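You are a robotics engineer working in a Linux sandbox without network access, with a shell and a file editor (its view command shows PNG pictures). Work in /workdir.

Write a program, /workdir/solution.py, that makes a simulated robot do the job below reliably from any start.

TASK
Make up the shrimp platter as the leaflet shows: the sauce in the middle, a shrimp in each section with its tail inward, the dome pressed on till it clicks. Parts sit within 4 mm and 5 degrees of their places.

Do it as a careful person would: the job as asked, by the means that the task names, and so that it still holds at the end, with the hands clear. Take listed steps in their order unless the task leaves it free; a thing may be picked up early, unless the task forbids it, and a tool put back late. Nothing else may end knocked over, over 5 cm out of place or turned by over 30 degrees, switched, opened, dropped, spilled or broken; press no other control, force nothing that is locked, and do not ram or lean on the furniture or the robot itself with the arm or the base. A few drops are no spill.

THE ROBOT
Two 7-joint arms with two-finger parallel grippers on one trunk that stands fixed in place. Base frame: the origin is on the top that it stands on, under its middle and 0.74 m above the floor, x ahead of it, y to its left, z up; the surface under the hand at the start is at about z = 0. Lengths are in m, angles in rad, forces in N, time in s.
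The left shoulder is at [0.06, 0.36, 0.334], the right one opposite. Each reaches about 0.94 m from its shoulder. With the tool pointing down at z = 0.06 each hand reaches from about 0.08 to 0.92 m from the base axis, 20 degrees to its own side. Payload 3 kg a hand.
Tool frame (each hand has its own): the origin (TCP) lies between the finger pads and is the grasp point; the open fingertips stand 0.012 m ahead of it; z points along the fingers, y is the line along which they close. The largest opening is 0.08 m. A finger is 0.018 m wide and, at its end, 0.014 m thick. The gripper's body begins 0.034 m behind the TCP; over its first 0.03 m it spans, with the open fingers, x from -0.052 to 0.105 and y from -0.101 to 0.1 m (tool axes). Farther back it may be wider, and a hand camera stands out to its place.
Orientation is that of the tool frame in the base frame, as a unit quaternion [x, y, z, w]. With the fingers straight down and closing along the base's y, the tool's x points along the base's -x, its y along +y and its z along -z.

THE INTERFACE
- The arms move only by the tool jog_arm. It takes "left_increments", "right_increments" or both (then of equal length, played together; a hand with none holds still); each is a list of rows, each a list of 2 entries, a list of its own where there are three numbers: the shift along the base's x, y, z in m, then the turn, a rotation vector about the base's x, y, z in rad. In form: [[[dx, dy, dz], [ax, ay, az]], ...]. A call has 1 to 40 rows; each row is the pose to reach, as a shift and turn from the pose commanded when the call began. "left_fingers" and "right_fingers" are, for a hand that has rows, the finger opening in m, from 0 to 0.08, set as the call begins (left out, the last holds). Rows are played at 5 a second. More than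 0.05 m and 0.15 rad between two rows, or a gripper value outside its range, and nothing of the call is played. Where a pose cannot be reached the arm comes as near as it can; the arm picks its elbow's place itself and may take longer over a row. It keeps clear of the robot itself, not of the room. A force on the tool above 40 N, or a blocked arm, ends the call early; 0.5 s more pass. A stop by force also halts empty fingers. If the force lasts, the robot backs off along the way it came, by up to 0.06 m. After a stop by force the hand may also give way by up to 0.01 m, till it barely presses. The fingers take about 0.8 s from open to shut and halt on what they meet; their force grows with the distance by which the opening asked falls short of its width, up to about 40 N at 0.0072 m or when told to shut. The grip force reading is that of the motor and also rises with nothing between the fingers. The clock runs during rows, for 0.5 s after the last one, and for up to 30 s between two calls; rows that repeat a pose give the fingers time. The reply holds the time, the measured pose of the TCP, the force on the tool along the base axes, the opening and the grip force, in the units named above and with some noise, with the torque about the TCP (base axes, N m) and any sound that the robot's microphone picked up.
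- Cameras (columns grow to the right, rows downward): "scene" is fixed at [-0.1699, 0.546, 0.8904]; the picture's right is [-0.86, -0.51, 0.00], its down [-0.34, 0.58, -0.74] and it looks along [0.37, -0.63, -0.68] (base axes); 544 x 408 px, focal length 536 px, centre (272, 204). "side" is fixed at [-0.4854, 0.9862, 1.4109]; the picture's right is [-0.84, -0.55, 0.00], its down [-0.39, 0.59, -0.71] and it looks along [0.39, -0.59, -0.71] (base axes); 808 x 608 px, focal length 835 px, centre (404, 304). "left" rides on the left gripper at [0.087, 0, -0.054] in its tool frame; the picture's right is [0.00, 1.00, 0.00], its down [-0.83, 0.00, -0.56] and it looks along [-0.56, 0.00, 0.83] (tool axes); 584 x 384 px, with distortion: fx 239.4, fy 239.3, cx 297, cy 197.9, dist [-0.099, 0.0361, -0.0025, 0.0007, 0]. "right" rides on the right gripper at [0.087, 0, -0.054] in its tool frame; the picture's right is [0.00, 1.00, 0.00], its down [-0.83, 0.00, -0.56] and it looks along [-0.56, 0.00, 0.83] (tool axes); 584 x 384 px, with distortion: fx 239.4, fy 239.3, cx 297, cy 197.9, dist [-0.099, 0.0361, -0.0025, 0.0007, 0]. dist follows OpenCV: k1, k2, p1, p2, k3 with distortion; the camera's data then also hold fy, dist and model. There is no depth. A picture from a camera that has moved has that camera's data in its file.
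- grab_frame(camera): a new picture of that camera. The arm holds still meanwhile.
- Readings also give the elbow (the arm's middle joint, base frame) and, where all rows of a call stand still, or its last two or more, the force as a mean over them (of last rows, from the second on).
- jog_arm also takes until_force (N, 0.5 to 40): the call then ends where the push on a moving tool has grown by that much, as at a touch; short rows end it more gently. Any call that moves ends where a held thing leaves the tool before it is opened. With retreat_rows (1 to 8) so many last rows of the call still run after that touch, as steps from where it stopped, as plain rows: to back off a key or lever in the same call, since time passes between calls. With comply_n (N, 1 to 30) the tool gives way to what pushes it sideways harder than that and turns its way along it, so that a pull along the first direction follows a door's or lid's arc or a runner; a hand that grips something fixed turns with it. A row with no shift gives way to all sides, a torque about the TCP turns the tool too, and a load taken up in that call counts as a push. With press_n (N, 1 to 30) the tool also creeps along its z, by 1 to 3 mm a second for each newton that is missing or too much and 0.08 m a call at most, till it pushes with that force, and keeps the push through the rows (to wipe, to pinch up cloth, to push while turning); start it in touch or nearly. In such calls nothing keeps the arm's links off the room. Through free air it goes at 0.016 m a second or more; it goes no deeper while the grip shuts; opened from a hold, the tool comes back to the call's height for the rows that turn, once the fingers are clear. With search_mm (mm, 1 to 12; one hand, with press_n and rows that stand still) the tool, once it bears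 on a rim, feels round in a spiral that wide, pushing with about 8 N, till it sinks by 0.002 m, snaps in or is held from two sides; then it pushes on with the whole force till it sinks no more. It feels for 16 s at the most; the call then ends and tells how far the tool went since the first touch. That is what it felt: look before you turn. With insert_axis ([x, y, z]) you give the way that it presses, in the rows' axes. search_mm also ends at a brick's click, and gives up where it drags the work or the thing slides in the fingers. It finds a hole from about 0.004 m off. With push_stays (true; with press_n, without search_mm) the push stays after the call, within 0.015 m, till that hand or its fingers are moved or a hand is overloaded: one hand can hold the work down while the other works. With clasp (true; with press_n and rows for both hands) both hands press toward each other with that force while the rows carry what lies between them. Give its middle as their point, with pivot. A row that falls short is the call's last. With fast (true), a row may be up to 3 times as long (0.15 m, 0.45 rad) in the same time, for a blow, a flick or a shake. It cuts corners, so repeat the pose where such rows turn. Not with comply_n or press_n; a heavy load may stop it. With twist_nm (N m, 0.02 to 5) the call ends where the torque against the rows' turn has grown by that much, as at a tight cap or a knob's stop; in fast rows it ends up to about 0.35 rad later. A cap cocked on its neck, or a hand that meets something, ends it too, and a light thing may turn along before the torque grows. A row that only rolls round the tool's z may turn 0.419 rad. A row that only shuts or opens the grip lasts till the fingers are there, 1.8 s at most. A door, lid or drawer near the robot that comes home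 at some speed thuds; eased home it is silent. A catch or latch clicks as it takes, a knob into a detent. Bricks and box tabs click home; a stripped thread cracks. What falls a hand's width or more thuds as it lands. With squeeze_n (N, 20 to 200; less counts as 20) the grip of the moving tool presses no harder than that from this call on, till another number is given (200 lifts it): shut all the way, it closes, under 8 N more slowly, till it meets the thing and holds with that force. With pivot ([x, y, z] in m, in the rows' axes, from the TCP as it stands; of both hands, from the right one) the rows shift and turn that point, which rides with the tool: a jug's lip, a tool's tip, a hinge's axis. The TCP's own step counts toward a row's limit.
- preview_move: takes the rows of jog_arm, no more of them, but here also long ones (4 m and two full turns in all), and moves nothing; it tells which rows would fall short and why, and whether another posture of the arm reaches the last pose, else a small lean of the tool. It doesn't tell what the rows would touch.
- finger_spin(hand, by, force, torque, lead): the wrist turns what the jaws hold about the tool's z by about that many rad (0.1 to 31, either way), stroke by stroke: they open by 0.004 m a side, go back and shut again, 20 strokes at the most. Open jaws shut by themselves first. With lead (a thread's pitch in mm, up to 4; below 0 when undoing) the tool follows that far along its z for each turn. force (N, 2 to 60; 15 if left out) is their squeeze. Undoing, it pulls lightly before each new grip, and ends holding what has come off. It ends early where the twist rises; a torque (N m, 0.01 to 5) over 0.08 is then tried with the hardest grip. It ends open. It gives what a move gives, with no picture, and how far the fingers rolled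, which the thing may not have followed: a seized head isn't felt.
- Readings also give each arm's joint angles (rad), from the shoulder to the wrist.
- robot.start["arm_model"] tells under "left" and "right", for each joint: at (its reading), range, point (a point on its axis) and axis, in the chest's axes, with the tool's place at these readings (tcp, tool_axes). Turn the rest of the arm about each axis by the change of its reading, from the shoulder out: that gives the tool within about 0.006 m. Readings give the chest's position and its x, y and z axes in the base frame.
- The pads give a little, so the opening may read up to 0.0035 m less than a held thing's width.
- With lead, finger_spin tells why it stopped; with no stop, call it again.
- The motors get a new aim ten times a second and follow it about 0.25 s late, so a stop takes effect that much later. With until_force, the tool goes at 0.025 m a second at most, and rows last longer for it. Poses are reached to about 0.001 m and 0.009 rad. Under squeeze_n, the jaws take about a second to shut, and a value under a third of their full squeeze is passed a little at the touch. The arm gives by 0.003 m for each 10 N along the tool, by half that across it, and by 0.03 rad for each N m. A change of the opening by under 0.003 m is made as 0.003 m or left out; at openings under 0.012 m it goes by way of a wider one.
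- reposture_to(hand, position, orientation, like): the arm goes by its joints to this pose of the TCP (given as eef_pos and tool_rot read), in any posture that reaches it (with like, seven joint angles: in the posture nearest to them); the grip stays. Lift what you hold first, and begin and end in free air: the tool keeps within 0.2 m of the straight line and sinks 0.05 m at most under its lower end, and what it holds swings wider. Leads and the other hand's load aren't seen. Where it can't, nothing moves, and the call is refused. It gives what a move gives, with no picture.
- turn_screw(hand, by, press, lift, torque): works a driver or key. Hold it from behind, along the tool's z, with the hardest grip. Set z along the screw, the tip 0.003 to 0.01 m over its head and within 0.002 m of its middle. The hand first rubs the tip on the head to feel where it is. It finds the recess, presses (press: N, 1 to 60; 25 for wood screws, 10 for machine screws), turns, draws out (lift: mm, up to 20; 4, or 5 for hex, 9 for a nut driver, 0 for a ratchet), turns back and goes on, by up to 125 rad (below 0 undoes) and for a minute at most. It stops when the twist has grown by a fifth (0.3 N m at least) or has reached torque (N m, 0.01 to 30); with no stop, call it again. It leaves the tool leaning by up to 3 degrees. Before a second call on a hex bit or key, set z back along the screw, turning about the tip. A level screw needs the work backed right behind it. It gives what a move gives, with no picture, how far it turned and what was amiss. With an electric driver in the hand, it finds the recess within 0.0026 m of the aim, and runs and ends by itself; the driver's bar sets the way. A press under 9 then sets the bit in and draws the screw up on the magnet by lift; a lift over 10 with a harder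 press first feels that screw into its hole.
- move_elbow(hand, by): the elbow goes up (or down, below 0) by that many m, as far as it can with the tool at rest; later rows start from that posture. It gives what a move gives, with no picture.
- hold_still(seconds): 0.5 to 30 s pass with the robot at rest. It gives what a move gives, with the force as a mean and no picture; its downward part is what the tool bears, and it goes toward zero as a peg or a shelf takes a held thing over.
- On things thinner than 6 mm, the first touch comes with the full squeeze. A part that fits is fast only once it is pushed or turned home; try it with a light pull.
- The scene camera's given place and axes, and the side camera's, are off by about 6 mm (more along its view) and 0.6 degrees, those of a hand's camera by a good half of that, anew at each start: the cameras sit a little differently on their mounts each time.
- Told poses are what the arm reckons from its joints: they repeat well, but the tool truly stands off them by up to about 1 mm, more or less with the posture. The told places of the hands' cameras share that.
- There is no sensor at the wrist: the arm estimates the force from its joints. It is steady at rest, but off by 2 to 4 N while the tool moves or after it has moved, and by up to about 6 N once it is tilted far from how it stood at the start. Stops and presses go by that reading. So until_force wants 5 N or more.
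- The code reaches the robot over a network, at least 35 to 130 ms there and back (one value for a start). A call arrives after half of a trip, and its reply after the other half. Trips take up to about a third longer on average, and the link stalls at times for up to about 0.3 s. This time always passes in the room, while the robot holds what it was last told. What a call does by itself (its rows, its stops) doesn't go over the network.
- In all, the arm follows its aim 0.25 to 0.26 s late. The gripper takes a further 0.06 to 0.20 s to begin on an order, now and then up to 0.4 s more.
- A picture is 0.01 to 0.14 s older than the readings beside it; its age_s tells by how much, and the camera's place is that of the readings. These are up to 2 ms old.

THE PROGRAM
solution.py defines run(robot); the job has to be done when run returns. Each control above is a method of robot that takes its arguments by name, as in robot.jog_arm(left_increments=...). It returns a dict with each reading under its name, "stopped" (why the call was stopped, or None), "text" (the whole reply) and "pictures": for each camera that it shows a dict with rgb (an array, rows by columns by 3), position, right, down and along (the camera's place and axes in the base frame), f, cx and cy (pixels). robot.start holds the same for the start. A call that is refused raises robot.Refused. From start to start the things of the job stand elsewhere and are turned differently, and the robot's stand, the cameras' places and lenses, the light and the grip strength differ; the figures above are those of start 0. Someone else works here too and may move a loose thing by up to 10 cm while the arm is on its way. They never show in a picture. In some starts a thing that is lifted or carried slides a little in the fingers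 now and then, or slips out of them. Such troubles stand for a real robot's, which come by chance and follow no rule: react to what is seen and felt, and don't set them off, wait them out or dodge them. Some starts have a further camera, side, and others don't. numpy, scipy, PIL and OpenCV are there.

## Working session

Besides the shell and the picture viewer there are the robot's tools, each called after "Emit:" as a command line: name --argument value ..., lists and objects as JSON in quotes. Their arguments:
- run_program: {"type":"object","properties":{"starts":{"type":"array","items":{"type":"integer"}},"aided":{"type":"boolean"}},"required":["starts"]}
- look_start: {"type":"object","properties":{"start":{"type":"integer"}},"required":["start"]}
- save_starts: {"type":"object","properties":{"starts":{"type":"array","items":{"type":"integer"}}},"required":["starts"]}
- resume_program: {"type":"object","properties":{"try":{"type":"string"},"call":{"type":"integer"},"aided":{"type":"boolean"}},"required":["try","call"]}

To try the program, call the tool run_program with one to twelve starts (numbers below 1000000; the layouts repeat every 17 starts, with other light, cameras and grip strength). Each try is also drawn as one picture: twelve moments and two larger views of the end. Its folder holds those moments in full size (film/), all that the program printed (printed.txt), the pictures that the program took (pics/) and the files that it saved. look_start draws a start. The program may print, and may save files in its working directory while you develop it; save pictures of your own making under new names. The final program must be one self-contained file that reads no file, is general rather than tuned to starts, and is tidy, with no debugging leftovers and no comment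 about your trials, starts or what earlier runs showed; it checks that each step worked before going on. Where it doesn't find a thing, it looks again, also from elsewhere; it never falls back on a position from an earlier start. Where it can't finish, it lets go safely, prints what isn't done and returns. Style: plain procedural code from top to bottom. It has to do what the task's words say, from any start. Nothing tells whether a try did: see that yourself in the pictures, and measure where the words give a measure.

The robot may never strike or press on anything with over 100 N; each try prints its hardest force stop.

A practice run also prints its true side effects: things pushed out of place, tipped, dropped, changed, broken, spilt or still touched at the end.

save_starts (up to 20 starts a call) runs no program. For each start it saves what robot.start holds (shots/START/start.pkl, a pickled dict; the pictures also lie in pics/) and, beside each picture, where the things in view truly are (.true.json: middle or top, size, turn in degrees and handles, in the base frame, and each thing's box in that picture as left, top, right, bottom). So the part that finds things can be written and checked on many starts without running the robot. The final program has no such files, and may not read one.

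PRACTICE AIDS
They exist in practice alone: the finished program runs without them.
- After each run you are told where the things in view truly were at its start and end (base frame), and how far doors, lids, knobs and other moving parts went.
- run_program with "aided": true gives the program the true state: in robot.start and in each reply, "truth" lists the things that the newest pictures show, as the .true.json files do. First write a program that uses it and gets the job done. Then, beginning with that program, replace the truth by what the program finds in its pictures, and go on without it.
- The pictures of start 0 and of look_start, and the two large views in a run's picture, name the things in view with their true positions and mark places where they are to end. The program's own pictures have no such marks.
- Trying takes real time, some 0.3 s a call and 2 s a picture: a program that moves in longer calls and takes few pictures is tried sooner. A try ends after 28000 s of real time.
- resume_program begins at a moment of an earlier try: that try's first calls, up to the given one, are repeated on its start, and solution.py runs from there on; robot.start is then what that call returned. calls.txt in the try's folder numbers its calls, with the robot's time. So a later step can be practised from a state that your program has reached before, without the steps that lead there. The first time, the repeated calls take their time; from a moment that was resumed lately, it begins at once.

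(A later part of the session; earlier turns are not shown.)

```bash
cd /workdir; python3 -c "
import json,glob,pickle
for s in range(17):
    d=pickle.load(open(f'shots/{s}/start.pkl','rb'))
    print('== start',s,list(d['pictures']),d['left_eef_pos'],d['right_eef_pos'], d['chest position'] if 'chest position' in d else '')
    seen={}
    for f in glob.glob(f'shots/{s}/pics/*.true.json'):
        t=json.load(open(f))
        for o in (t if isinstance(t,list) else t['things']):
            o=dict(o); o.pop('box',None)
            seen[json.dumps(o)]=1
    for k in sorted(seen): print('  ',k)
" | head -120
```

```text
== start 0 ['scene', 'right', 'left', 'side'] [0.6644, 0.0725, 0.2369] [0.4627, -0.4873, 0.3085] [-0.0001, -0.0002, 0.3342]
   {"name": "blue shrimp platter", "centre": [0.357, -0.011, 0.012], "size": [0.268, 0.268, 0.024], "yaw": -91.0, "tilt": 0, "foot_top_z": [0.0, 0.024]}
   {"name": "celery piece", "centre": [0.306, -0.51, 0.017], "size": [0.032, 0.03, 0.018], "yaw": -75.0, "tilt": 0, "foot_top_z": [0.008, 0.026]}
   {"name": "chicken piece", "centre": [0.367, -0.51, 0.02], "size": [0.034, 0.029, 0.024], "yaw": -97.0, "tilt": 0, "foot_top_z": [0.008, 0.033]}
   {"name": "chicken piece", "centre": [0.367, -0.571, 0.02], "size": [0.034, 0.029, 0.024], "yaw": -70.0, "tilt": 0, "foot_top_z": [0.008, 0.033]}
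   {"name": "clear platter dome", "centre": [0.347, 0.299, 0.042], "size": [0.26, 0.26, 0.084], "yaw": 86.0, "tilt": 0, "foot_top_z": [0.0, 0.084]}
   {"name": "cocktail sauce cup", "centre": [0.48, -0.218, 0.026], "size": [0.056, 0.056, 0.036], "yaw": -102.0, "tilt": 0, "foot_top_z": [0.008, 0.044]}
   {"name": "cooked shrimp", "centre": [0.106, -0.104, 0.008], "size": [0.056, 0.036, 0.016], "yaw": -106.0, "tilt": 0, "foot_top_z": [0.0, 0.016]}
   {"name": "cooked shrimp", "centre": [0.131, -0.224, 0.008], "size": [0.056, 0.036, 0.016], "yaw": 96.0, "tilt": 0, "foot_top_z": [0.0, 0.016]}
   {"name": "cooked shrimp", "centre": [0.259, -0.327, 0.016], "size": [0.056, 0.036, 0.016], "yaw": 15.0, "tilt": 0, "foot_top_z": [0.008, 0.024]}
   {"name": "cooked shrimp", "centre": [0.265, -0.421, 0.016], "size": [0.056, 0.036, 0.016], "yaw": -67.0, "tilt": 0, "foot_top_z": [0.008, 0.024]}
   {"name": "cooked shrimp", "centre": [0.269, -0.211, 0.016], "size": [0.056, 0.036, 0.016], "yaw": 107.0, "tilt": 0, "foot_top_z": [0.008, 0.024]}
   {"name": "cooked shrimp", "centre": [0.412, -0.306, 0.016], "size": [0.056, 0.036, 0.016], "yaw": 139.0, "tilt": 0, "foot_top_z": [0.008, 0.024]}
   {"name": "cooked shrimp", "centre": [0.487, -0.483, 0.008], "size": [0.056, 0.036, 0.016], "yaw": -26.0, "tilt": 0, "foot_top_z": [0.0, 0.016]}
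   {"name": "cooked shrimp", "centre": [0.489, -0.302, 0.016], "size": [0.056, 0.036, 0.016], "yaw": 170.0, "tilt": 0, "foot_top_z": [0.008, 0.024]}
   {"name": "shrimp platter leaflet", "centre": [0.633, -0.394, 0.133], "size": [0.42, 0.193, 0.265], "yaw": -90.0, "tilt": 0, "foot_top_z": [0.0, 0.265]}
   {"name": "tomato chunk", "centre": [0.367, -0.632, 0.018], "size": [0.03, 0.027, 0.021], "yaw": -97.0, "tilt": 0, "foot_top_z": [0.008, 0.029]}
== start 1 ['scene', 'right', 'left', 'side'] [0.5135, 0.433, 0.281] [0.6693, -0.0649, 0.2926] [0.0001, -0.0, 0.334]
   {"name": "blue cutting board", "centre": [0.358, -0.11, 0.004], "size": [0.255, 0.28, 0.008], "yaw": -90.0, "tilt": 0, "foot_top_z": [0.0, 0.008]}
   {"name": "blue shrimp platter", "centre": [0.538, 0.191, 0.012], "size": [0.268, 0.268, 0.024], "yaw": 92.0, "tilt": 0, "foot_top_z": [0.0, 0.024]}
   {"name": "clear platter dome", "centre": [0.284, 0.488, 0.042], "size": [0.26, 0.26, 0.084], "yaw": 84.0, "tilt": 0, "foot_top_z": [0.0, 0.084]}
   {"name": "cocktail sauce cup", "centre": [0.448, -0.027, 0.026], "size": [0.056, 0.056, 0.036], "yaw": -90.0, "tilt": 0, "foot_top_z": [0.008, 0.044]}
   {"name": "cooked shrimp", "centre": [0.101, -0.021, 0.008], "size": [0.056, 0.036, 0.016], "yaw": 129.0, "tilt": 0, "foot_top_z": [0.0, 0.016]}
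   {"name": "cooked shrimp", "centre": [0.22, -0.239, 0.013], "size": [0.056, 0.036, 0.016], "yaw": 175.0, "tilt": 15, "foot_top_z": [-0.004, 0.029]}
   {"name": "cooked shrimp", "centre": [0.252, 0.267, 0.008], "size": [0.056, 0.036, 0.016], "yaw": -2.0, "tilt": 0, "foot_top_z": [0.0, 0.016]}
   {"name": "cooked shrimp", "centre": [0.277, 0.097, 0.008], "size": [0.056, 0.036, 0.016], "yaw": -113.0, "tilt": 0, "foot_top_z": [0.0, 0.016]}
   {"name": "cooked shrimp", "centre": [0.35, 0.2, 0.008], "size": [0.056, 0.036, 0.016], "yaw": 110.0, "tilt": 0, "foot_top_z": [0.0, 0.016]}
   {"name": "cooked shrimp", "centre": [0.358, -0.182, 0.016], "size": [0.056, 0.036, 0.016], "yaw": -110.0, "tilt": 0, "foot_top_z": [0.008, 0.024]}
   {"name": "cooked shrimp", "centre": [0.479, -0.252, 0.012], "size": [0.056, 0.036, 0.016], "yaw": 173.0, "tilt": 18, "foot_top_z": [-0.003, 0.027]}
   {"name": "cooked shrimp", "centre": [0.515, -0.139, 0.012], "size": [0.056, 0.036, 0.016], "yaw": -89.0, "tilt": 16, "foot_top_z": [-0.002, 0.025]}
   {"name": "shrimp platter leaflet", "centre": [0.651, -0.191, 0.133], "size": [0.42, 0.193, 0.265], "yaw": -91.0, "tilt": 0, "foot_top_z": [0.0, 0.265]}
== start 2 ['scene', 'right', 'left', 'side'] [0.5319, 0.3756, 0.2653] [0.4827, -0.0506, 0.2959] [0.0001, 0.0, 0.334]
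   {"name": "blue cutting board", "centre": [0.286, -0.138, 0.004], "size": [0.255, 0.28, 0.008], "yaw": -90.0, "tilt": 0, "foot_top_z": [0.0, 0.008]}
   {"name": "blue shrimp platter", "centre": [0.375, 0.188, 0.012], "size": [0.268, 0.268, 0.024], "yaw": 91.0, "tilt": 0, "foot_top_z": [0.0, 0.024]}
   {"name": "chicken piece", "centre": [0.317, -0.36, 0.02], "size": [0.034, 0.029, 0.024], "yaw": -97.0, "tilt": 0, "foot_top_z": [0.008, 0.033]}
   {"name": "clear platter dome", "centre": [0.317, 0.508, 0.042], "size": [0.26, 0.26, 0.084], "yaw": -21.0, "tilt": 0, "foot_top_z": [0.0, 0.084]}
   {"name": "cocktail sauce cup", "centre": [0.391, -0.205, 0.026], "size": [0.056, 0.056, 0.036], "yaw": 53.0, "tilt": 0, "foot_top_z": [0.008, 0.044]}
   {"name": "cooked shrimp", "centre": [0.133, -0.059, 0.012], "size": [0.056, 0.036, 0.016], "yaw": 114.0, "tilt": 15, "foot_top_z": [-0.004, 0.028]}
   {"name": "cooked shrimp", "centre": [0.137, -0.148, 0.013], "size": [0.056, 0.036, 0.016], "yaw": 80.0, "tilt": 24, "foot_top_z": [-0.004, 0.03]}
   {"name": "cooked shrimp", "centre": [0.211, -0.027, 0.016], "size": [0.056, 0.036, 0.016], "yaw": 83.0, "tilt": 0, "foot_top_z": [0.008, 0.024]}
   {"name": "cooked shrimp", "centre": [0.214, -0.205, 0.016], "size": [0.056, 0.036, 0.016], "yaw": 99.0, "tilt": 0, "foot_top_z": [0.008, 0.024]}
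   {"name": "cooked shrimp", "centre": [0.258, -0.118, 0.016], "size": [0.056, 0.036, 0.016], "yaw": -140.0, "tilt": 0, "foot_top_z": [0.008, 0.024]}
   {"name": "cooked shrimp", "centre": [0.289, -0.201, 0.016], "size": [0.056, 0.036, 0.016], "yaw": 173.0, "tilt": 0, "foot_top_z": [0.008, 0.024]}
   {"name": "cooked shrimp", "centre": [0.322, -0.299, 0.008], "size": [0.056, 0.036, 0.016], "yaw": -177.0, "tilt": 0, "foot_top_z": [0.0, 0.016]}
   {"name": "cooked shrimp", "centre": [0.412, -0.322, 0.008], "size": [0.056, 0.036, 0.016], "yaw": -177.0, "tilt": 0, "foot_top_z": [0.0, 0.016]}
   {"name": "shrimp platter leaflet", "centre": [0.592, -0.265, 0.133], "size": [0.42, 0.193, 0.265], "yaw": -90.0, "tilt": 0, "foot_top_z": [0.0, 0.265]}
== start 3 ['scene', 'right', 'left', 'side'] [0.4876, 0.275, 0.2743] [0.5545, -0.0776, 0.3366] [-0.0, -0.0002, 0.3341]
   {"name": "blue cutting board", "centre": [0.308, -0.16, 0.004], "size": [0.255, 0.28, 0.008], "yaw": -90.0, "tilt": 0, "foot_top_z": [0.0, 0.008]}
   {"name": "blue shrimp platter", "centre": [0.269, 0.2, 0.012], "size": [0.268, 0.268, 0.024], "yaw": 88.0, "tilt": 0, "foot_top_z": [0.0, 0.024]}
   {"name": "clear platter dome", "centre": [0.354, 0.514, 0.042], "size": [0.26, 0.26, 0.084], "yaw": 7.0, "tilt": 0, "foot_top_z": [0.0, 0.084]}
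   {"name": "cocktail sauce cup", "centre": [0.203, -0.083, 0.026], "size": [0.056, 0.056, 0.036], "yaw": 27.0, "tilt": 0, "foot_top_z": [0.008, 0.044]}
   {"name": "cooked shrimp", "centre": [0.034, -0.186, 0.008], "size": [0.056, 0.036, 0.016], "yaw": 167.0, "tilt": 0, "foot_top_z": [0.0, 0.016]}
   {"name": "cooked shrimp", "centre": [0.242, 0.005, 0.008], "size": [0.056, 0.036, 0.016], "yaw": 152.0, "tilt": 0, "foot_top_z": [0.0, 0.016]}
   {"name": "cooked shrimp", "centre": [0.3, -0.225, 0.016], "size": [0.056, 0.036, 0.016], "yaw": -31.0, "tilt": 0, "foot_top_z": [0.008, 0.024]}
   {"name": "cooked shrimp", "centre": [0.371, 0.011, 0.008], "size": [0.056, 0.036, 0.016], "yaw": -162.0, "tilt": 0, "foot_top_z": [0.0, 0.016]}
   {"name": "cooked shrimp", "centre": [0.4, -0.185, 0.016], "size": [0.056, 0.036, 0.016], "yaw": 107.0, "tilt": 0, "foot_top_z": [0.008, 0.024]}
   {"name": "cooked shrimp", "centre": [0.405, -0.343, 0.008], "size": [0.056, 0.036, 0.016], "yaw": -166.0, "tilt": 0, "foot_top_z": [0.0, 0.016]}
   {"name": "cooked shrimp", "centre": [0.469, 0.2, 0.008], "size": [0.056, 0.036, 0.016], "yaw": 16.0, "tilt": 0, "foot_top_z": [0.0, 0.016]}
   {"name": "cooked shrimp", "centre": [0.485, 0.009, 0.008], "size": [0.056, 0.036, 0.016], "yaw": -43.0, "tilt": 0, "foot_top_z": [0.0, 0.016]}
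   {"name": "shrimp platter leaflet", "centre": [0.592, -0.265, 0.133], "size": [0.42, 0.193, 0.265], "yaw": -90.0, "tilt": 0, "foot_top_z": [0.0, 0.265]}
== start 4 ['scene', 'right', 'left', 'side'] [0.5696, 0.0721, 0.2798] [0.5902, -0.3352, 0.2587] [0.0, 0.0001, 0.334]
   {"name": "blue cutting board", "centre": [0.358, -0.21, 0.004], "size": [0.255, 0.28, 0.008], "yaw": -90.0, "tilt": 0, "foot_top_z": [0.0, 0.008]}
   {"name": "blue shrimp platter", "centre": [0.38, 0.084, 0.012], "size": [0.268, 0.268, 0.024], "yaw": -88.0, "tilt": 0, "foot_top_z": [0.0, 0.024]}
   {"name": "celery piece", "centre": [0.306, -0.41, 0.017], "size": [0.032, 0.03, 0.018], "yaw": -75.0, "tilt": 0, "foot_top_z": [0.008, 0.026]}
   {"name": "chicken piece", "centre": [0.367, -0.41, 0.02], "size": [0.034, 0.029, 0.024], "yaw": -97.0, "tilt": 0, "foot_top_z": [0.008, 0.033]}
   {"name": "chicken piece", "centre": [0.367, -0.471, 0.02], "size": [0.034, 0.029, 0.024], "yaw": -71.0, "tilt": 0, "foot_top_z": [0.008, 0.033]}
   {"name": "clear platter dome", "centre": [0.322, 0.418, 0.042], "size": [0.26, 0.26, 0.084], "yaw": -69.0, "tilt": 0, "foot_top_z": [0.0, 0.084]}
   {"name": "cocktail sauce cup", "centre": [0.435, -0.203, 0.026], "size": [0.056, 0.056, 0.036], "yaw": 7.0, "tilt": 0, "foot_top_z": [0.008, 0.044]}
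   {"name": "cooked shrimp", "centre": [0.065, -0.223, 0.008], "size": [0.056, 0.036, 0.016], "yaw": -8.0, "tilt": 0, "foot_top_z": [0.0, 0.016]}
   {"name": "cooked shrimp", "centre": [0.121, -0.106, 0.008], "size": [0.056, 0.036, 0.016], "yaw": 14.0, "tilt": 0, "foot_top_z": [0.0, 0.016]}
   {"name": "cooked shrimp", "centre": [0.262, -0.098, 0.016], "size": [0.056, 0.036, 0.016], "yaw": 16.0, "tilt": 0, "foot_top_z": [0.008, 0.024]}
   {"name": "cooked shrimp", "centre": [0.268, -0.291, 0.016], "size": [0.056, 0.036, 0.016], "yaw": 5.0, "tilt": 0, "foot_top_z": [0.008, 0.024]}
   {"name": "cooked shrimp", "centre": [0.359, -0.291, 0.016], "size": [0.056, 0.036, 0.016], "yaw": -10.0, "tilt": 0, "foot_top_z": [0.008, 0.024]}
   {"name": "cooked shrimp", "centre": [0.376, -0.119, 0.016], "size": [0.056, 0.036, 0.016], "yaw": -142.0, "tilt": 0, "foot_top_z": [0.008, 0.024]}
   {"name": "cooked shrimp", "centre": [0.489, -0.394, 0.008], "size": [0.056, 0.036, 0.016], "yaw": 30.0, "tilt": 0, "foot_top_z": [0.0, 0.016]}
   {"name": "cooked shrimp", "centre": [0.492, -0.28, 0.016], "size": [0.056, 0.036, 0.016], "yaw": -168.0, "tilt": 0, "foot_top_z": [0.008, 0.024]}
   {"name": "shrimp platter leaflet", "centre": [0.647, -0.303, 0.133], "size": [0.42, 0.193, 0.265], "yaw": -89.0, "tilt": 0, "foot_top_z": [0.0, 0.265]}
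== start 5 ['scene', 'right', 'left', 'side'] [0.5972, 0.2381, 0.3039] [0.4887, -0.2727, 0.3036] [0.0001, 0.0, 0.334]
   {"name": "blue cutting board", "centre": [0.344, -0.159, 0.004], "size": [0.255, 0.28, 0.008], "yaw": -89.0, "tilt": 0, "foot_top_z": [0.0, 0.008]}
   {"name": "blue shrimp platter", "centre": [0.365, 0.148, 0.012], "size": [0.268, 0.268, 0.024], "yaw": -93.0, "tilt": 0, "foot_top_z": [0.0, 0.024]}
   {"name": "celery piece", "centre": [0.306, -0.36, 0.017], "size": [0.032, 0.03, 0.018], "yaw": -75.0, "tilt": 0, "foot_top_z": [0.008, 0.026]}
   {"name": "chicken piece", "centre": [0.367, -0.36, 0.02], "size": [0.034, 0.029, 0.024], "yaw": -97.0, "tilt": 0, "foot_top_z": [0.008, 0.033]}
   {"name": "chicken piece", "centre": [0.367, -0.421, 0.02], "size": [0.034, 0.029, 0.024], "yaw": -70.0, "tilt": 0, "foot_top_z": [0.008, 0.033]}
   {"name": "clear platter dome", "centre": [0.327, 0.444, 0.042], "size": [0.26, 0.26, 0.084], "yaw": -85.0, "tilt": 0, "foot_top_z": [0.0, 0.084]}
   {"name": "cocktail sauce cup", "centre": [0.44, -0.102, 0.026], "size": [0.056, 0.056, 0.036], "yaw": 82.0, "tilt": 0, "foot_top_z": [0.008, 0.044]}
   {"name": "cooked shrimp", "centre": [0.194, -0.069, 0.014], "size": [0.056, 0.036, 0.016], "yaw": -31.0, "tilt": 15, "foot_top_z": [-0.002, 0.031]}
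   {"name": "cooked shrimp", "centre": [0.238, -0.262, 0.016], "size": [0.056, 0.036, 0.016], "yaw": -65.0, "tilt": 0, "foot_top_z": [0.008, 0.024]}
   {"name": "cooked shrimp", "centre": [0.258, -0.175, 0.016], "size": [0.056, 0.036, 0.016], "yaw": -113.0, "tilt": 0, "foot_top_z": [0.008, 0.024]}
   {"name": "cooked shrimp", "centre": [0.302, -0.052, 0.016], "size": [0.056, 0.036, 0.016], "yaw": -96.0, "tilt": 0, "foot_top_z": [0.008, 0.024]}
   {"name": "cooked shrimp", "centre": [0.338, -0.273, 0.016], "size": [0.056, 0.036, 0.016], "yaw": 83.0, "tilt": 0, "foot_top_z": [0.008, 0.024]}
   {"name": "cooked shrimp", "centre": [0.344, -0.156, 0.016], "size": [0.056, 0.036, 0.016], "yaw": 11.0, "tilt": 0, "foot_top_z": [0.008, 0.024]}
   {"name": "cooked shrimp", "centre": [0.449, -0.325, 0.008], "size": [0.056, 0.036, 0.016], "yaw": 2.0, "tilt": 0, "foot_top_z": [0.0, 0.016]}
   {"name": "cooked shrimp", "centre": [0.451, -0.207, 0.016], "size": [0.056, 0.036, 0.016], "yaw": -18.0, "tilt": 0, "foot_top_z": [0.008, 0.024]}
   {"name": "shrimp platter leaflet", "centre": [0.643, -0.197, 0.133], "size": [0.42, 0.193, 0.265], "yaw": -88.0, "tilt": 0, "foot_top_z": [0.0, 0.265]}
== start 6 ['scene', 'right', 'left', 'side'] [0.5091, 0.2984, 0.2444] [0.6234, -0.1318, 0.3218] [0.0001, -0.0001, 0.3342]
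   {"name": "blue cutting board", "centre": [0.358, -0.11, 0.004], "size": [0.255, 0.28, 0.008], "yaw": -90.0, "tilt": 0, "foot_top_z": [0.0, 0.008]}
   {"name": "blue shrimp platter", "centre": [0.341, 0.171, 0.012], "size": [0.268, 0.268, 0.024], "yaw": -92.0, "tilt": 0, "foot_top_z": [0.0, 0.024]}
   {"name": "chicken piece", "centre": [0.367, -0.31, 0.02], "size": [0.034, 0.029, 0.024], "yaw": -97.0, "tilt": 0, "foot_top_z": [0.008, 0.033]}
   {"name": "clear platter dome", "centre": [0.393, 0.499, 0.042], "size": [0.26, 0.26, 0.084], "yaw": -108.0, "tilt": 0, "foot_top_z": [0.0, 0.084]}
   {"name": "cocktail sauce cup", "centre": [0.488, -0.092, 0.026], "size": [0.056, 0.056, 0.036], "yaw": -147.0, "tilt": 0, "foot_top_z": [0.008, 0.044]}
   {"name": "cooked shrimp", "centre": [0.121, 0.024, 0.008], "size": [0.056, 0.036, 0.016], "yaw": -132.0, "tilt": 0, "foot_top_z": [0.0, 0.016]}
   {"name": "cooked shrimp", "centre": [0.179, -0.195, 0.008], "size": [0.056, 0.036, 0.016], "yaw": -166.0, "tilt": 0, "foot_top_z": [0.0, 0.016]}
   {"name": "cooked shrimp", "centre": [0.268, -0.24, 0.016], "size": [0.056, 0.036, 0.016], "yaw": 19.0, "tilt": 0, "foot_top_z": [0.008, 0.024]}
   {"name": "cooked shrimp", "centre": [0.277, -0.148, 0.016], "size": [0.056, 0.036, 0.016], "yaw": -104.0, "tilt": 0, "foot_top_z": [0.008, 0.024]}
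   {"name": "cooked shrimp", "centre": [0.319, -0.016, 0.016], "size": [0.056, 0.036, 0.016], "yaw": 175.0, "tilt": 0, "foot_top_z": [0.008, 0.024]}
   {"name": "cooked shrimp", "centre": [0.354, -0.134, 0.016], "size": [0.056, 0.036, 0.016], "yaw": 177.0, "tilt": 0, "foot_top_z": [0.008, 0.024]}
   {"name": "cooked shrimp", "centre": [0.434, -0.207, 0.016], "size": [0.056, 0.036, 0.016], "yaw": -81.0, "tilt": 0, "foot_top_z": [0.008, 0.024]}
   {"name": "cooked shrimp", "centre": [0.495, -0.204, 0.016], "size": [0.056, 0.036, 0.016], "yaw": -77.0, "tilt": 0, "foot_top_z": [0.008, 0.024]}
   {"name": "shrimp platter leaflet", "centre": [0.642, -0.215, 0.133], "size": [0.42, 0.193, 0.265], "yaw": -90.0, "tilt": 0, "foot_top_z": [0.0, 0.265]}
== start 7 ['scene', 'right', 'left', 'side'] [0.5572, 0.2326, 0.302] [0.5767, -0.2755, 0.3089] [-0.0, 0.0002, 0.3342]
   {"name": "blue cutting board", "centre": [0.308, -0.16, 0.004], "size": [0.255, 0.28, 0.008], "yaw": -90.0, "tilt": 0, "foot_top_z": [0.0, 0.008]}
   {"name": "blue shrimp platter", "centre": [0.323, 0.133, 0.012], "size": [0.268, 0.268, 0.024], "yaw": -91.0, "tilt": 0, "foot_top_z": [0.0, 0.024]}
   {"name": "chicken piece", "centre": [0.317, -0.36, 0.02], "size": [0.034, 0.029, 0.024], "yaw": -97.0, "tilt": 0, "foot_top_z": [0.008, 0.033]}
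   {"name": "chicken piece", "centre": [0.317, -0.421, 0.02], "size": [0.034, 0.029, 0.024], "yaw": -71.0, "tilt": 0, "foot_top_z": [0.008, 0.033]}
   {"name": "clear platter dome", "centre": [0.413, 0.483, 0.042], "size": [0.26, 0.26, 0.084], "yaw": -135.0, "tilt": 0, "foot_top_z": [0.0, 0.084]}
   {"name": "cocktail sauce cup", "centre": [0.44, -0.128, 0.026], "size": [0.056, 0.056, 0.036], "yaw": 96.0, "tilt": 0, "foot_top_z": [0.008, 0.044]}
   {"name": "cooked shrimp", "centre": [0.038, -0.233, 0.008], "size": [0.056, 0.036, 0.016], "yaw": -14.0, "tilt": 0, "foot_top_z": [0.0, 0.016]}
   {"name": "cooked shrimp", "centre": [0.052, -0.107, 0.008], "size": [0.056, 0.036, 0.016], "yaw": 101.0, "tilt": 0, "foot_top_z": [0.0, 0.016]}
   {"name": "cooked shrimp", "centre": [0.252, -0.144, 0.016], "size": [0.056, 0.036, 0.016], "yaw": -146.0, "tilt": 0, "foot_top_z": [0.008, 0.024]}
   {"name": "cooked shrimp", "centre": [0.297, -0.058, 0.016], "size": [0.056, 0.036, 0.016], "yaw": -141.0, "tilt": 0, "foot_top_z": [0.008, 0.024]}Traceback (most recent call last):
  File "<string>", line 12, in <module>
    for k in sorted(seen): print('  ',k)
                           ~~~~~^^^^^^^^
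BrokenPipeError: [Errno 32] Broken pipe
```

```bash
cd /workdir; mkdir -p dev; cat > dev/common.py <<'E'
import json,glob,pickle,numpy as np
def truth(s):
    seen={}
    for f in glob.glob(f'/workdir/shots/{s}/pics/*.true.json'):
        for o in json.load(open(f))['things']:
            o=dict(o); o.pop('box',None)
            seen[json.dumps(o)]=o
    return list(seen.values())
def start(s): return pickle.load(open(f'/workdir/shots/{s}/start.pkl','rb'))
E
cd dev; python3 -c "
from common import *
for s in range(17):
    d=start(s); t=truth(s)
    g=lambda n:[o for o in t if n in o['name']]
    f=lambda o:'(%.3f %.3f %.3f y%d t%d)'%(*o['centre'],o['yaw'],o['tilt'])
    print(s,list(d['pictures'])[3:],'P',f(g('blue shrimp')[0]),'D',*map(f,g('dome')),'C',*map(f,g('cup')),'L',*map(f,g('leaflet')),'B',*map(f,g('board')))
    print('    ',len(g('cooked')),*['(%.2f %.2f t%d)'%(*o['centre'][:2],o['tilt']) for o in g('cooked')], {tuple(o['size']) for o in t if any(k in o['name'] for k in ('cooked','cup','platter'))}.__len__(), {o['name'] for o in t}-{'blue cutting board','blue shrimp platter','clear platter dome','cocktail sauce cup','cooked shrimp','shrimp platter leaflet'})
"
python3 - <<'E'
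from PIL import Image
ims=[Image.open(f'/workdir/shots/{s}/pics/000_scene.png') for s in range(17)]
print([i.size for i in ims])
W=Image.new('RGB',(544*3,408*3))
for k in range(9): W.paste(ims[k].resize((544,408)),(544*(k%3),408*(k//3)))
W.save('/workdir/dev/m1.png')
W=Image.new('RGB',(544*3,408*3))
for k in range(8): W.paste(ims[k+9].resize((544,408)),(544*(k%3),408*(k//3)))
W.save('/workdir/dev/m2.png')
E
```

```text
0 ['side'] P (0.357 -0.011 0.012 y-91 t0) D (0.347 0.299 0.042 y86 t0) C (0.480 -0.218 0.026 y-102 t0) L (0.633 -0.394 0.133 y-90 t0) B
     8 (0.11 -0.10 t0) (0.13 -0.22 t0) (0.49 -0.48 t0) (0.41 -0.31 t0) (0.27 -0.21 t0) (0.27 -0.42 t0) (0.49 -0.30 t0) (0.26 -0.33 t0) 5 {'chicken piece', 'celery piece', 'tomato chunk'}
1 ['side'] P (0.538 0.191 0.012 y92 t0) D (0.284 0.488 0.042 y84 t0) C (0.448 -0.027 0.026 y-90 t0) L (0.651 -0.191 0.133 y-91 t0) B (0.358 -0.110 0.004 y-90 t0)
     8 (0.25 0.27 t0) (0.10 -0.02 t0) (0.22 -0.24 t15) (0.35 0.20 t0) (0.52 -0.14 t16) (0.48 -0.25 t18) (0.28 0.10 t0) (0.36 -0.18 t0) 5 set()
2 ['side'] P (0.375 0.188 0.012 y91 t0) D (0.317 0.508 0.042 y-21 t0) C (0.391 -0.205 0.026 y53 t0) L (0.592 -0.265 0.133 y-90 t0) B (0.286 -0.138 0.004 y-90 t0)
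     8 (0.13 -0.06 t15) (0.32 -0.30 t0) (0.14 -0.15 t24) (0.21 -0.20 t0) (0.29 -0.20 t0) (0.41 -0.32 t0) (0.21 -0.03 t0) (0.26 -0.12 t0) 5 {'chicken piece'}
3 ['side'] P (0.269 0.200 0.012 y88 t0) D (0.354 0.514 0.042 y7 t0) C (0.203 -0.083 0.026 y27 t0) L (0.592 -0.265 0.133 y-90 t0) B (0.308 -0.160 0.004 y-90 t0)
     8 (0.41 -0.34 t0) (0.37 0.01 t0) (0.24 0.01 t0) (0.47 0.20 t0) (0.40 -0.18 t0) (0.03 -0.19 t0) (0.48 0.01 t0) (0.30 -0.23 t0) 5 set()
4 ['side'] P (0.380 0.084 0.012 y-88 t0) D (0.322 0.418 0.042 y-69 t0) C (0.435 -0.203 0.026 y7 t0) L (0.647 -0.303 0.133 y-89 t0) B (0.358 -0.210 0.004 y-90 t0)
     8 (0.26 -0.10 t0) (0.12 -0.11 t0) (0.27 -0.29 t0) (0.38 -0.12 t0) (0.49 -0.39 t0) (0.36 -0.29 t0) (0.07 -0.22 t0) (0.49 -0.28 t0) 5 {'chicken piece', 'celery piece'}
5 ['side'] P (0.365 0.148 0.012 y-93 t0) D (0.327 0.444 0.042 y-85 t0) C (0.440 -0.102 0.026 y82 t0) L (0.643 -0.197 0.133 y-88 t0) B (0.344 -0.159 0.004 y-89 t0)
     8 (0.45 -0.33 t0) (0.26 -0.17 t0) (0.24 -0.26 t0) (0.30 -0.05 t0) (0.34 -0.16 t0) (0.34 -0.27 t0) (0.19 -0.07 t15) (0.45 -0.21 t0) 5 {'chicken piece', 'celery piece'}
6 ['side'] P (0.341 0.171 0.012 y-92 t0) D (0.393 0.499 0.042 y-108 t0) C (0.488 -0.092 0.026 y-147 t0) L (0.642 -0.215 0.133 y-90 t0) B (0.358 -0.110 0.004 y-90 t0)
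     8 (0.12 0.02 t0) (0.27 -0.24 t0) (0.49 -0.20 t0) (0.32 -0.02 t0) (0.18 -0.20 t0) (0.28 -0.15 t0) (0.35 -0.13 t0) (0.43 -0.21 t0) 5 {'chicken piece'}
7 ['side'] P (0.323 0.133 0.012 y-91 t0) D (0.413 0.483 0.042 y-135 t0) C (0.440 -0.128 0.026 y96 t0) L (0.590 -0.249 0.133 y-89 t0) B (0.308 -0.160 0.004 y-90 t0)
     8 (0.25 -0.14 t0) (0.05 -0.11 t0) (0.04 -0.23 t0) (0.30 -0.06 t0) (0.36 -0.17 t0) (0.34 -0.24 t0) (0.42 -0.33 t0) (0.45 -0.21 t33) 5 {'chicken piece', 'small glass lid'}
8 ['side'] P (0.344 0.277 0.012 y-91 t0) D (0.279 0.595 0.042 y92 t0) C (0.448 0.073 0.026 y-90 t0) L (0.642 -0.115 0.133 y-90 t0) B (0.358 -0.010 0.004 y-90 t0)
     8 (0.35 -0.05 t0) (0.51 -0.09 t18) (0.09 0.10 t0) (0.36 0.07 t0) (0.17 -0.10 t0) (0.34 -0.12 t0) (0.44 -0.01 t0) (0.47 -0.22 t0) 5 {'chicken piece'}
9 ['side'] P (0.368 0.280 0.012 y-90 t0) D (0.272 0.613 0.042 y-106 t0) C (0.259 -0.101 0.026 y178 t0) L (0.640 -0.109 0.133 y-90 t0) B (0.358 -0.010 0.004 y-90 t0)
     8 (0.20 0.07 t13) (0.47 -0.23 t0) (0.50 -0.01 t0) (0.34 -0.00 t0) (0.50 0.10 t19) (0.33 -0.14 t36) (0.12 -0.00 t0) (0.48 -0.11 t0) 5 set()
10 ['side'] P (0.368 0.080 0.012 y-90 t0) D (0.421 0.390 0.042 y9 t0) C (0.466 -0.125 0.026 y-30 t0) L (0.642 -0.315 0.133 y-90 t0) B (0.358 -0.210 0.004 y-90 t0)
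     8 (0.49 -0.22 t0) (0.27 -0.21 t0) (0.26 -0.34 t19) (0.10 -0.16 t0) (0.36 -0.21 t0) (0.39 -0.33 t0) (0.17 -0.09 t0) (0.48 -0.31 t0) 5 {'chicken piece', 'celery piece'}
11 ['side'] P (0.408 0.282 0.012 y-97 t0) D (0.348 0.585 0.042 y91 t0) C (0.490 0.078 0.026 y-176 t0) L (0.647 -0.110 0.133 y-90 t0) B (0.358 -0.010 0.004 y-90 t0)
     8 (0.24 -0.09 t0) (0.27 0.03 t0) (0.35 -0.15 t16) (0.38 -0.02 t0) (0.06 0.17 t0) (0.47 -0.02 t0) (0.43 -0.16 t13) (0.50 -0.20 t0) 5 {'chicken piece', 'celery piece'}
12 ['side'] P (0.255 0.150 0.012 y178 t0) D (0.304 0.449 0.042 y6 t0) C (0.467 -0.051 0.023 y25 t14) L (0.642 -0.315 0.133 y-90 t0) B (0.360 -0.191 0.004 y-90 t0)
     8 (0.34 -0.11 t0) (0.18 -0.04 t0) (0.18 -0.16 t0) (0.27 -0.28 t0) (0.45 0.04 t0) (0.39 -0.31 t0) (0.21 -0.26 t14) (0.51 -0.30 t20) 5 {'chicken piece'}
13 ['side'] P (0.382 0.137 0.012 y-86 t0) D (0.334 0.448 0.042 y89 t0) C (0.407 -0.088 0.026 y-178 t0) L (0.639 -0.259 0.133 y-91 t0) B (0.340 -0.174 0.004 y-91 t0)
     8 (0.21 -0.08 t0) (0.10 0.09 t0) (0.19 -0.27 t17) (0.47 -0.32 t0) (0.22 -0.16 t0) (0.34 -0.26 t0) (0.45 -0.16 t0) (0.49 -0.23 t18) 5 {'chicken piece', 'celery piece'}
14 ['side'] P (0.347 0.181 0.012 y-91 t0) D (0.425 0.538 0.042 y41 t0) C (0.271 -0.140 0.026 y-135 t0) L (0.642 -0.215 0.133 y-90 t0) B (0.383 -0.106 0.004 y-87 t0)
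     8 (0.22 -0.03 t12) (0.46 -0.19 t0) (0.08 -0.20 t0) (0.44 -0.03 t0) (0.39 -0.15 t0) (0.36 -0.24 t15) (0.59 0.14 t0) (0.47 -0.31 t0) 5 set()
15 ['side'] P (0.347 0.292 0.012 y-98 t0) D (0.222 0.591 0.042 y89 t0) C (0.477 -0.097 0.026 y34 t0) L (0.636 -0.109 0.133 y-90 t0) B (0.358 -0.010 0.004 y-90 t0)
     8 (0.27 0.07 t0) (0.27 -0.01 t0) (0.22 -0.12 t25) (0.41 0.09 t0) (0.36 -0.01 t0) (0.34 -0.10 t0) (0.48 0.06 t0) (0.08 0.11 t0) 5 set()
16 ['side'] P (0.368 0.130 0.012 y-90 t0) D (0.430 0.464 0.042 y119 t0) C (0.395 -0.056 0.026 y-81 t0) L (0.629 -0.205 0.133 y-92 t0) B (0.358 -0.160 0.004 y-90 t0)
     8 (0.25 -0.08 t0) (0.42 -0.15 t0) (0.12 -0.03 t0) (0.18 -0.23 t0) (0.27 -0.26 t0) (0.19 0.09 t0) (0.34 -0.12 t0) (0.45 -0.37 t0) 5 {'chicken piece'}
[(544, 408), (544, 408), (544, 408), (544, 408), (544, 408), (544, 408), (544, 408), (544, 408), (544, 408), (544, 408), (544, 408), (544, 408), (544, 408), (544, 408), (544, 408), (544, 408), (544, 408)]
```

View /workdir/dev/m1.png

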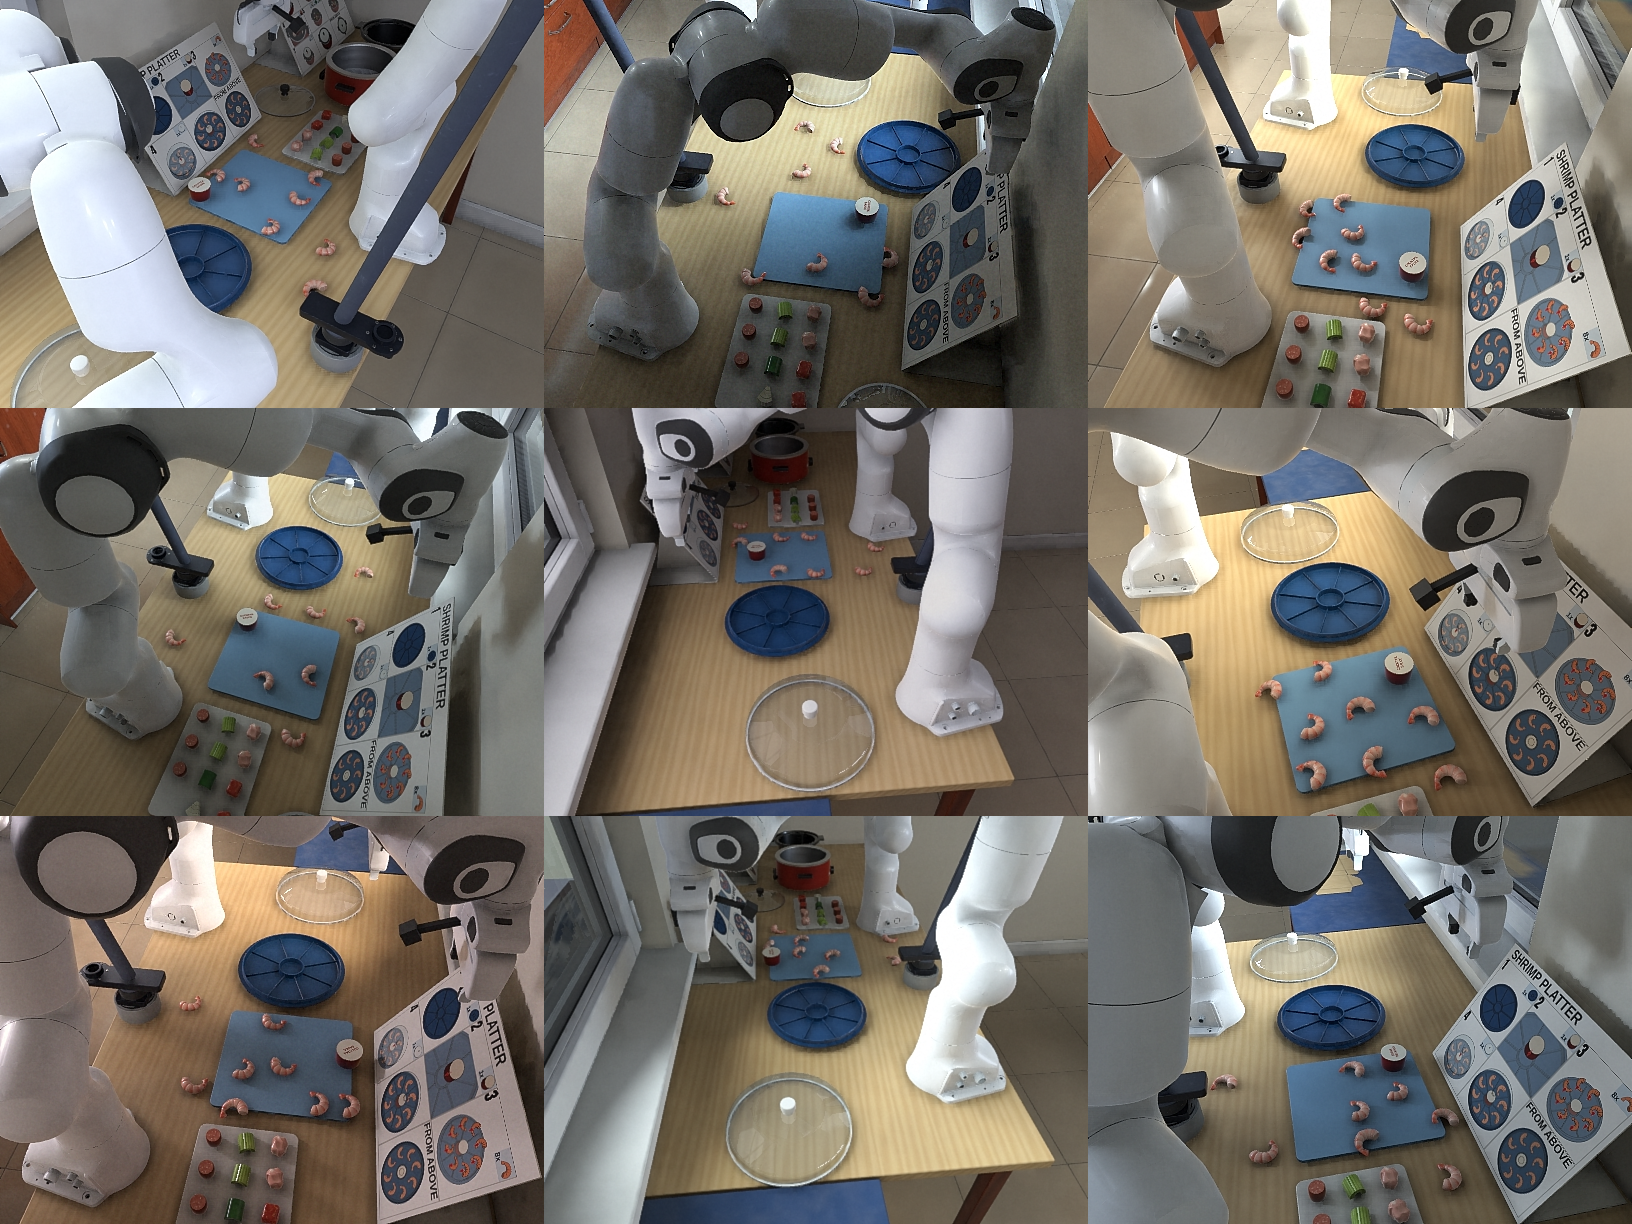

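View /workdir/dev/m2.png

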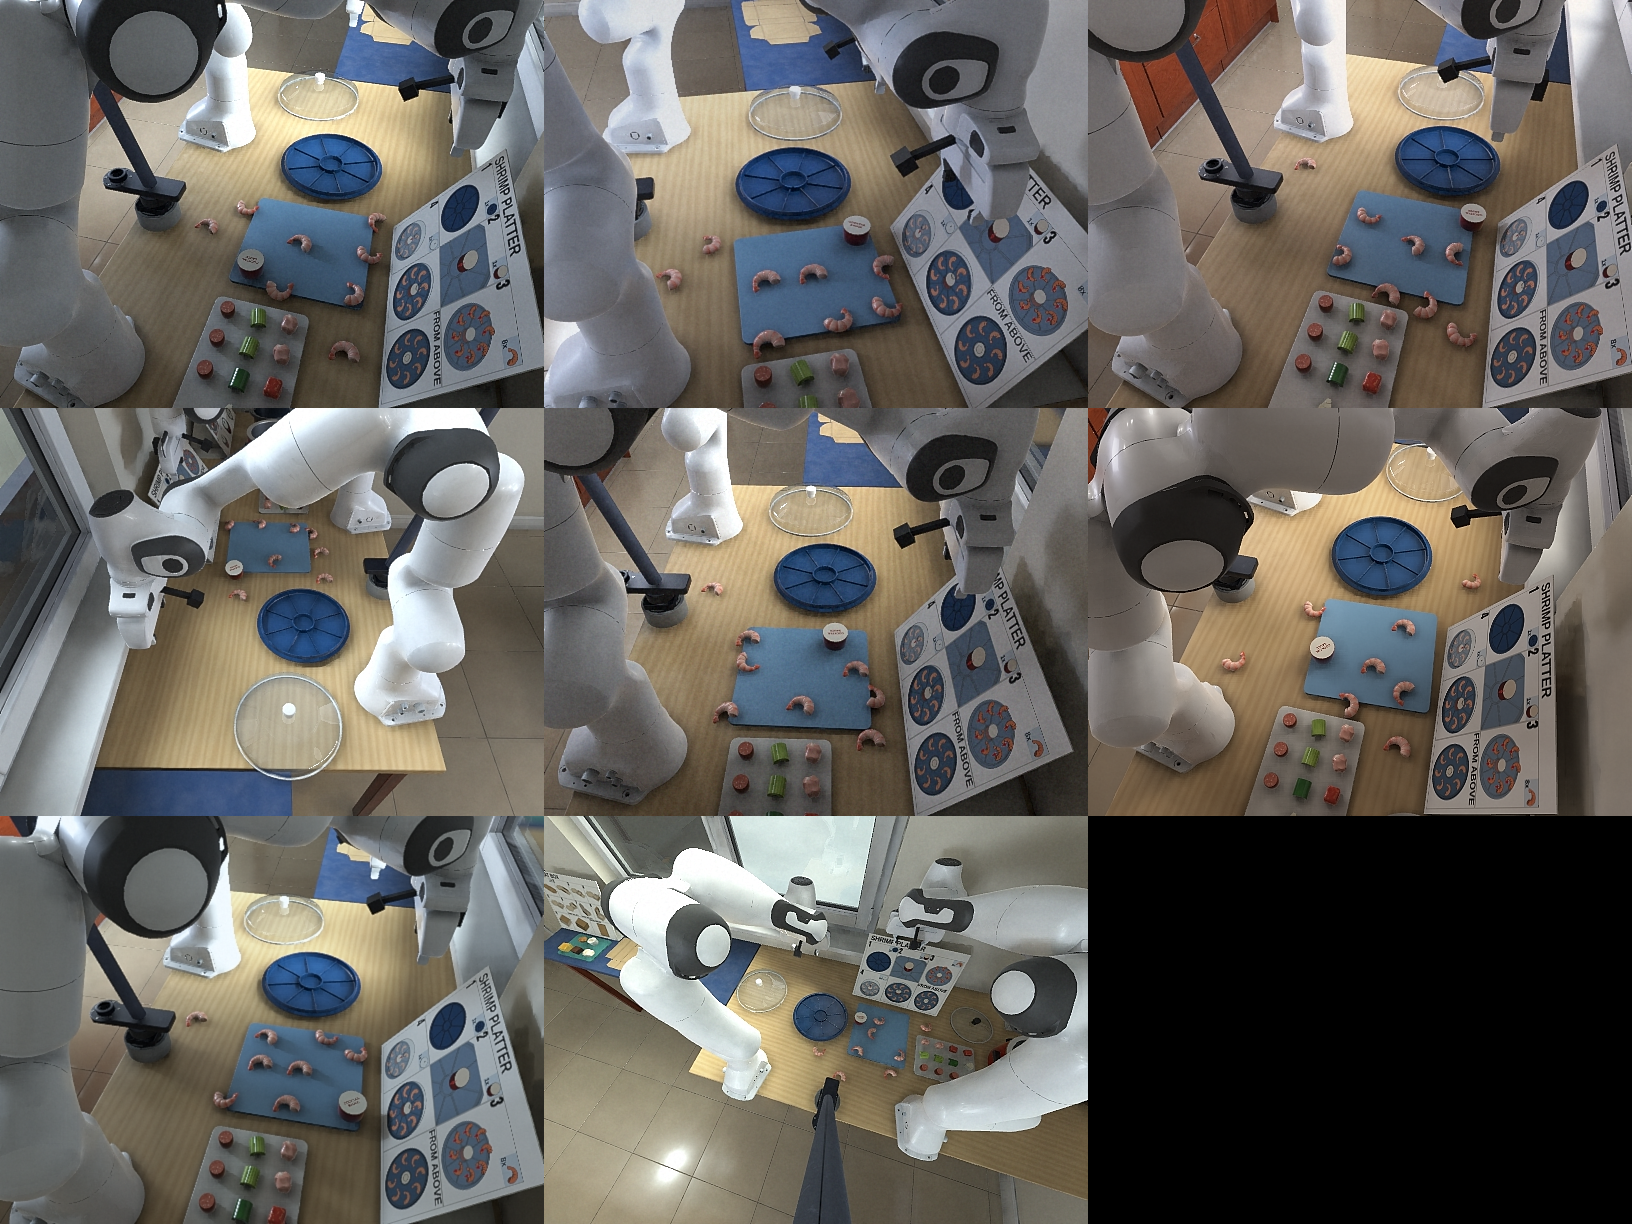

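Emit:
look_start --start 5

```text
time: 0.0
left_eef_pos: [0.5972, 0.2381, 0.3039]
left_tool_rot: [0.0, 1.0, 0.0, 0.0]
left_force: [0.0, 0.0, 0.0]
left_torque: [0.0, 0.0, 0.0]
left_finger_gap: 0.0799
left_gripper_force: 0.1
left_joint angles: [0.143, 0.038, 0.08, 2.098, -0.003, 1.005, 0.227]
left_elbow: [0.1519, 0.34, 0.6472]
right_eef_pos: [0.4887, -0.2727, 0.3036]
right_tool_rot: [0.0, 1.0, 0.0, 0.0]
right_force: [0.0, 0.0, 0.0]
right_torque: [0.0, 0.0, 0.0]
right_finger_gap: 0.0799
right_gripper_force: 0.0
right_joint angles: [0.117, -0.298, 0.08, 2.47, 0.03, 0.969, 0.178]
right_elbow: [0.0449, -0.355, 0.66]
chest position: [0.0001, 0.0, 0.334]
chest axes: [[1.0, 0.0004, 0.0], [-0.0004, 1.0, 0.0], [0.0, 0.0, 1.0]]
pictures: runs/002_start5/pics/000_scene.png, runs/002_start5/pics/000_right.png, runs/002_start5/pics/000_left.png, runs/002_start5/pics/000_side.png
```

```bash
cd /workdir; python3 - <<'E'
from PIL import Image
ims=[Image.open(f'/workdir/shots/{s}/pics/000_right.png') for s in range(17)]
print([i.size for i in ims])
W=Image.new('RGB',(584*3,384*3))
for k in range(9): W.paste(ims[k],(584*(k%3),384*(k//3)))
W.save('/workdir/dev/m1.png')
E
```

```text
[(584, 384), (584, 384), (584, 384), (584, 384), (584, 384), (584, 384), (584, 384), (584, 384), (584, 384), (584, 384), (584, 384), (584, 384), (584, 384), (584, 384), (584, 384), (584, 384), (584, 384)]
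```

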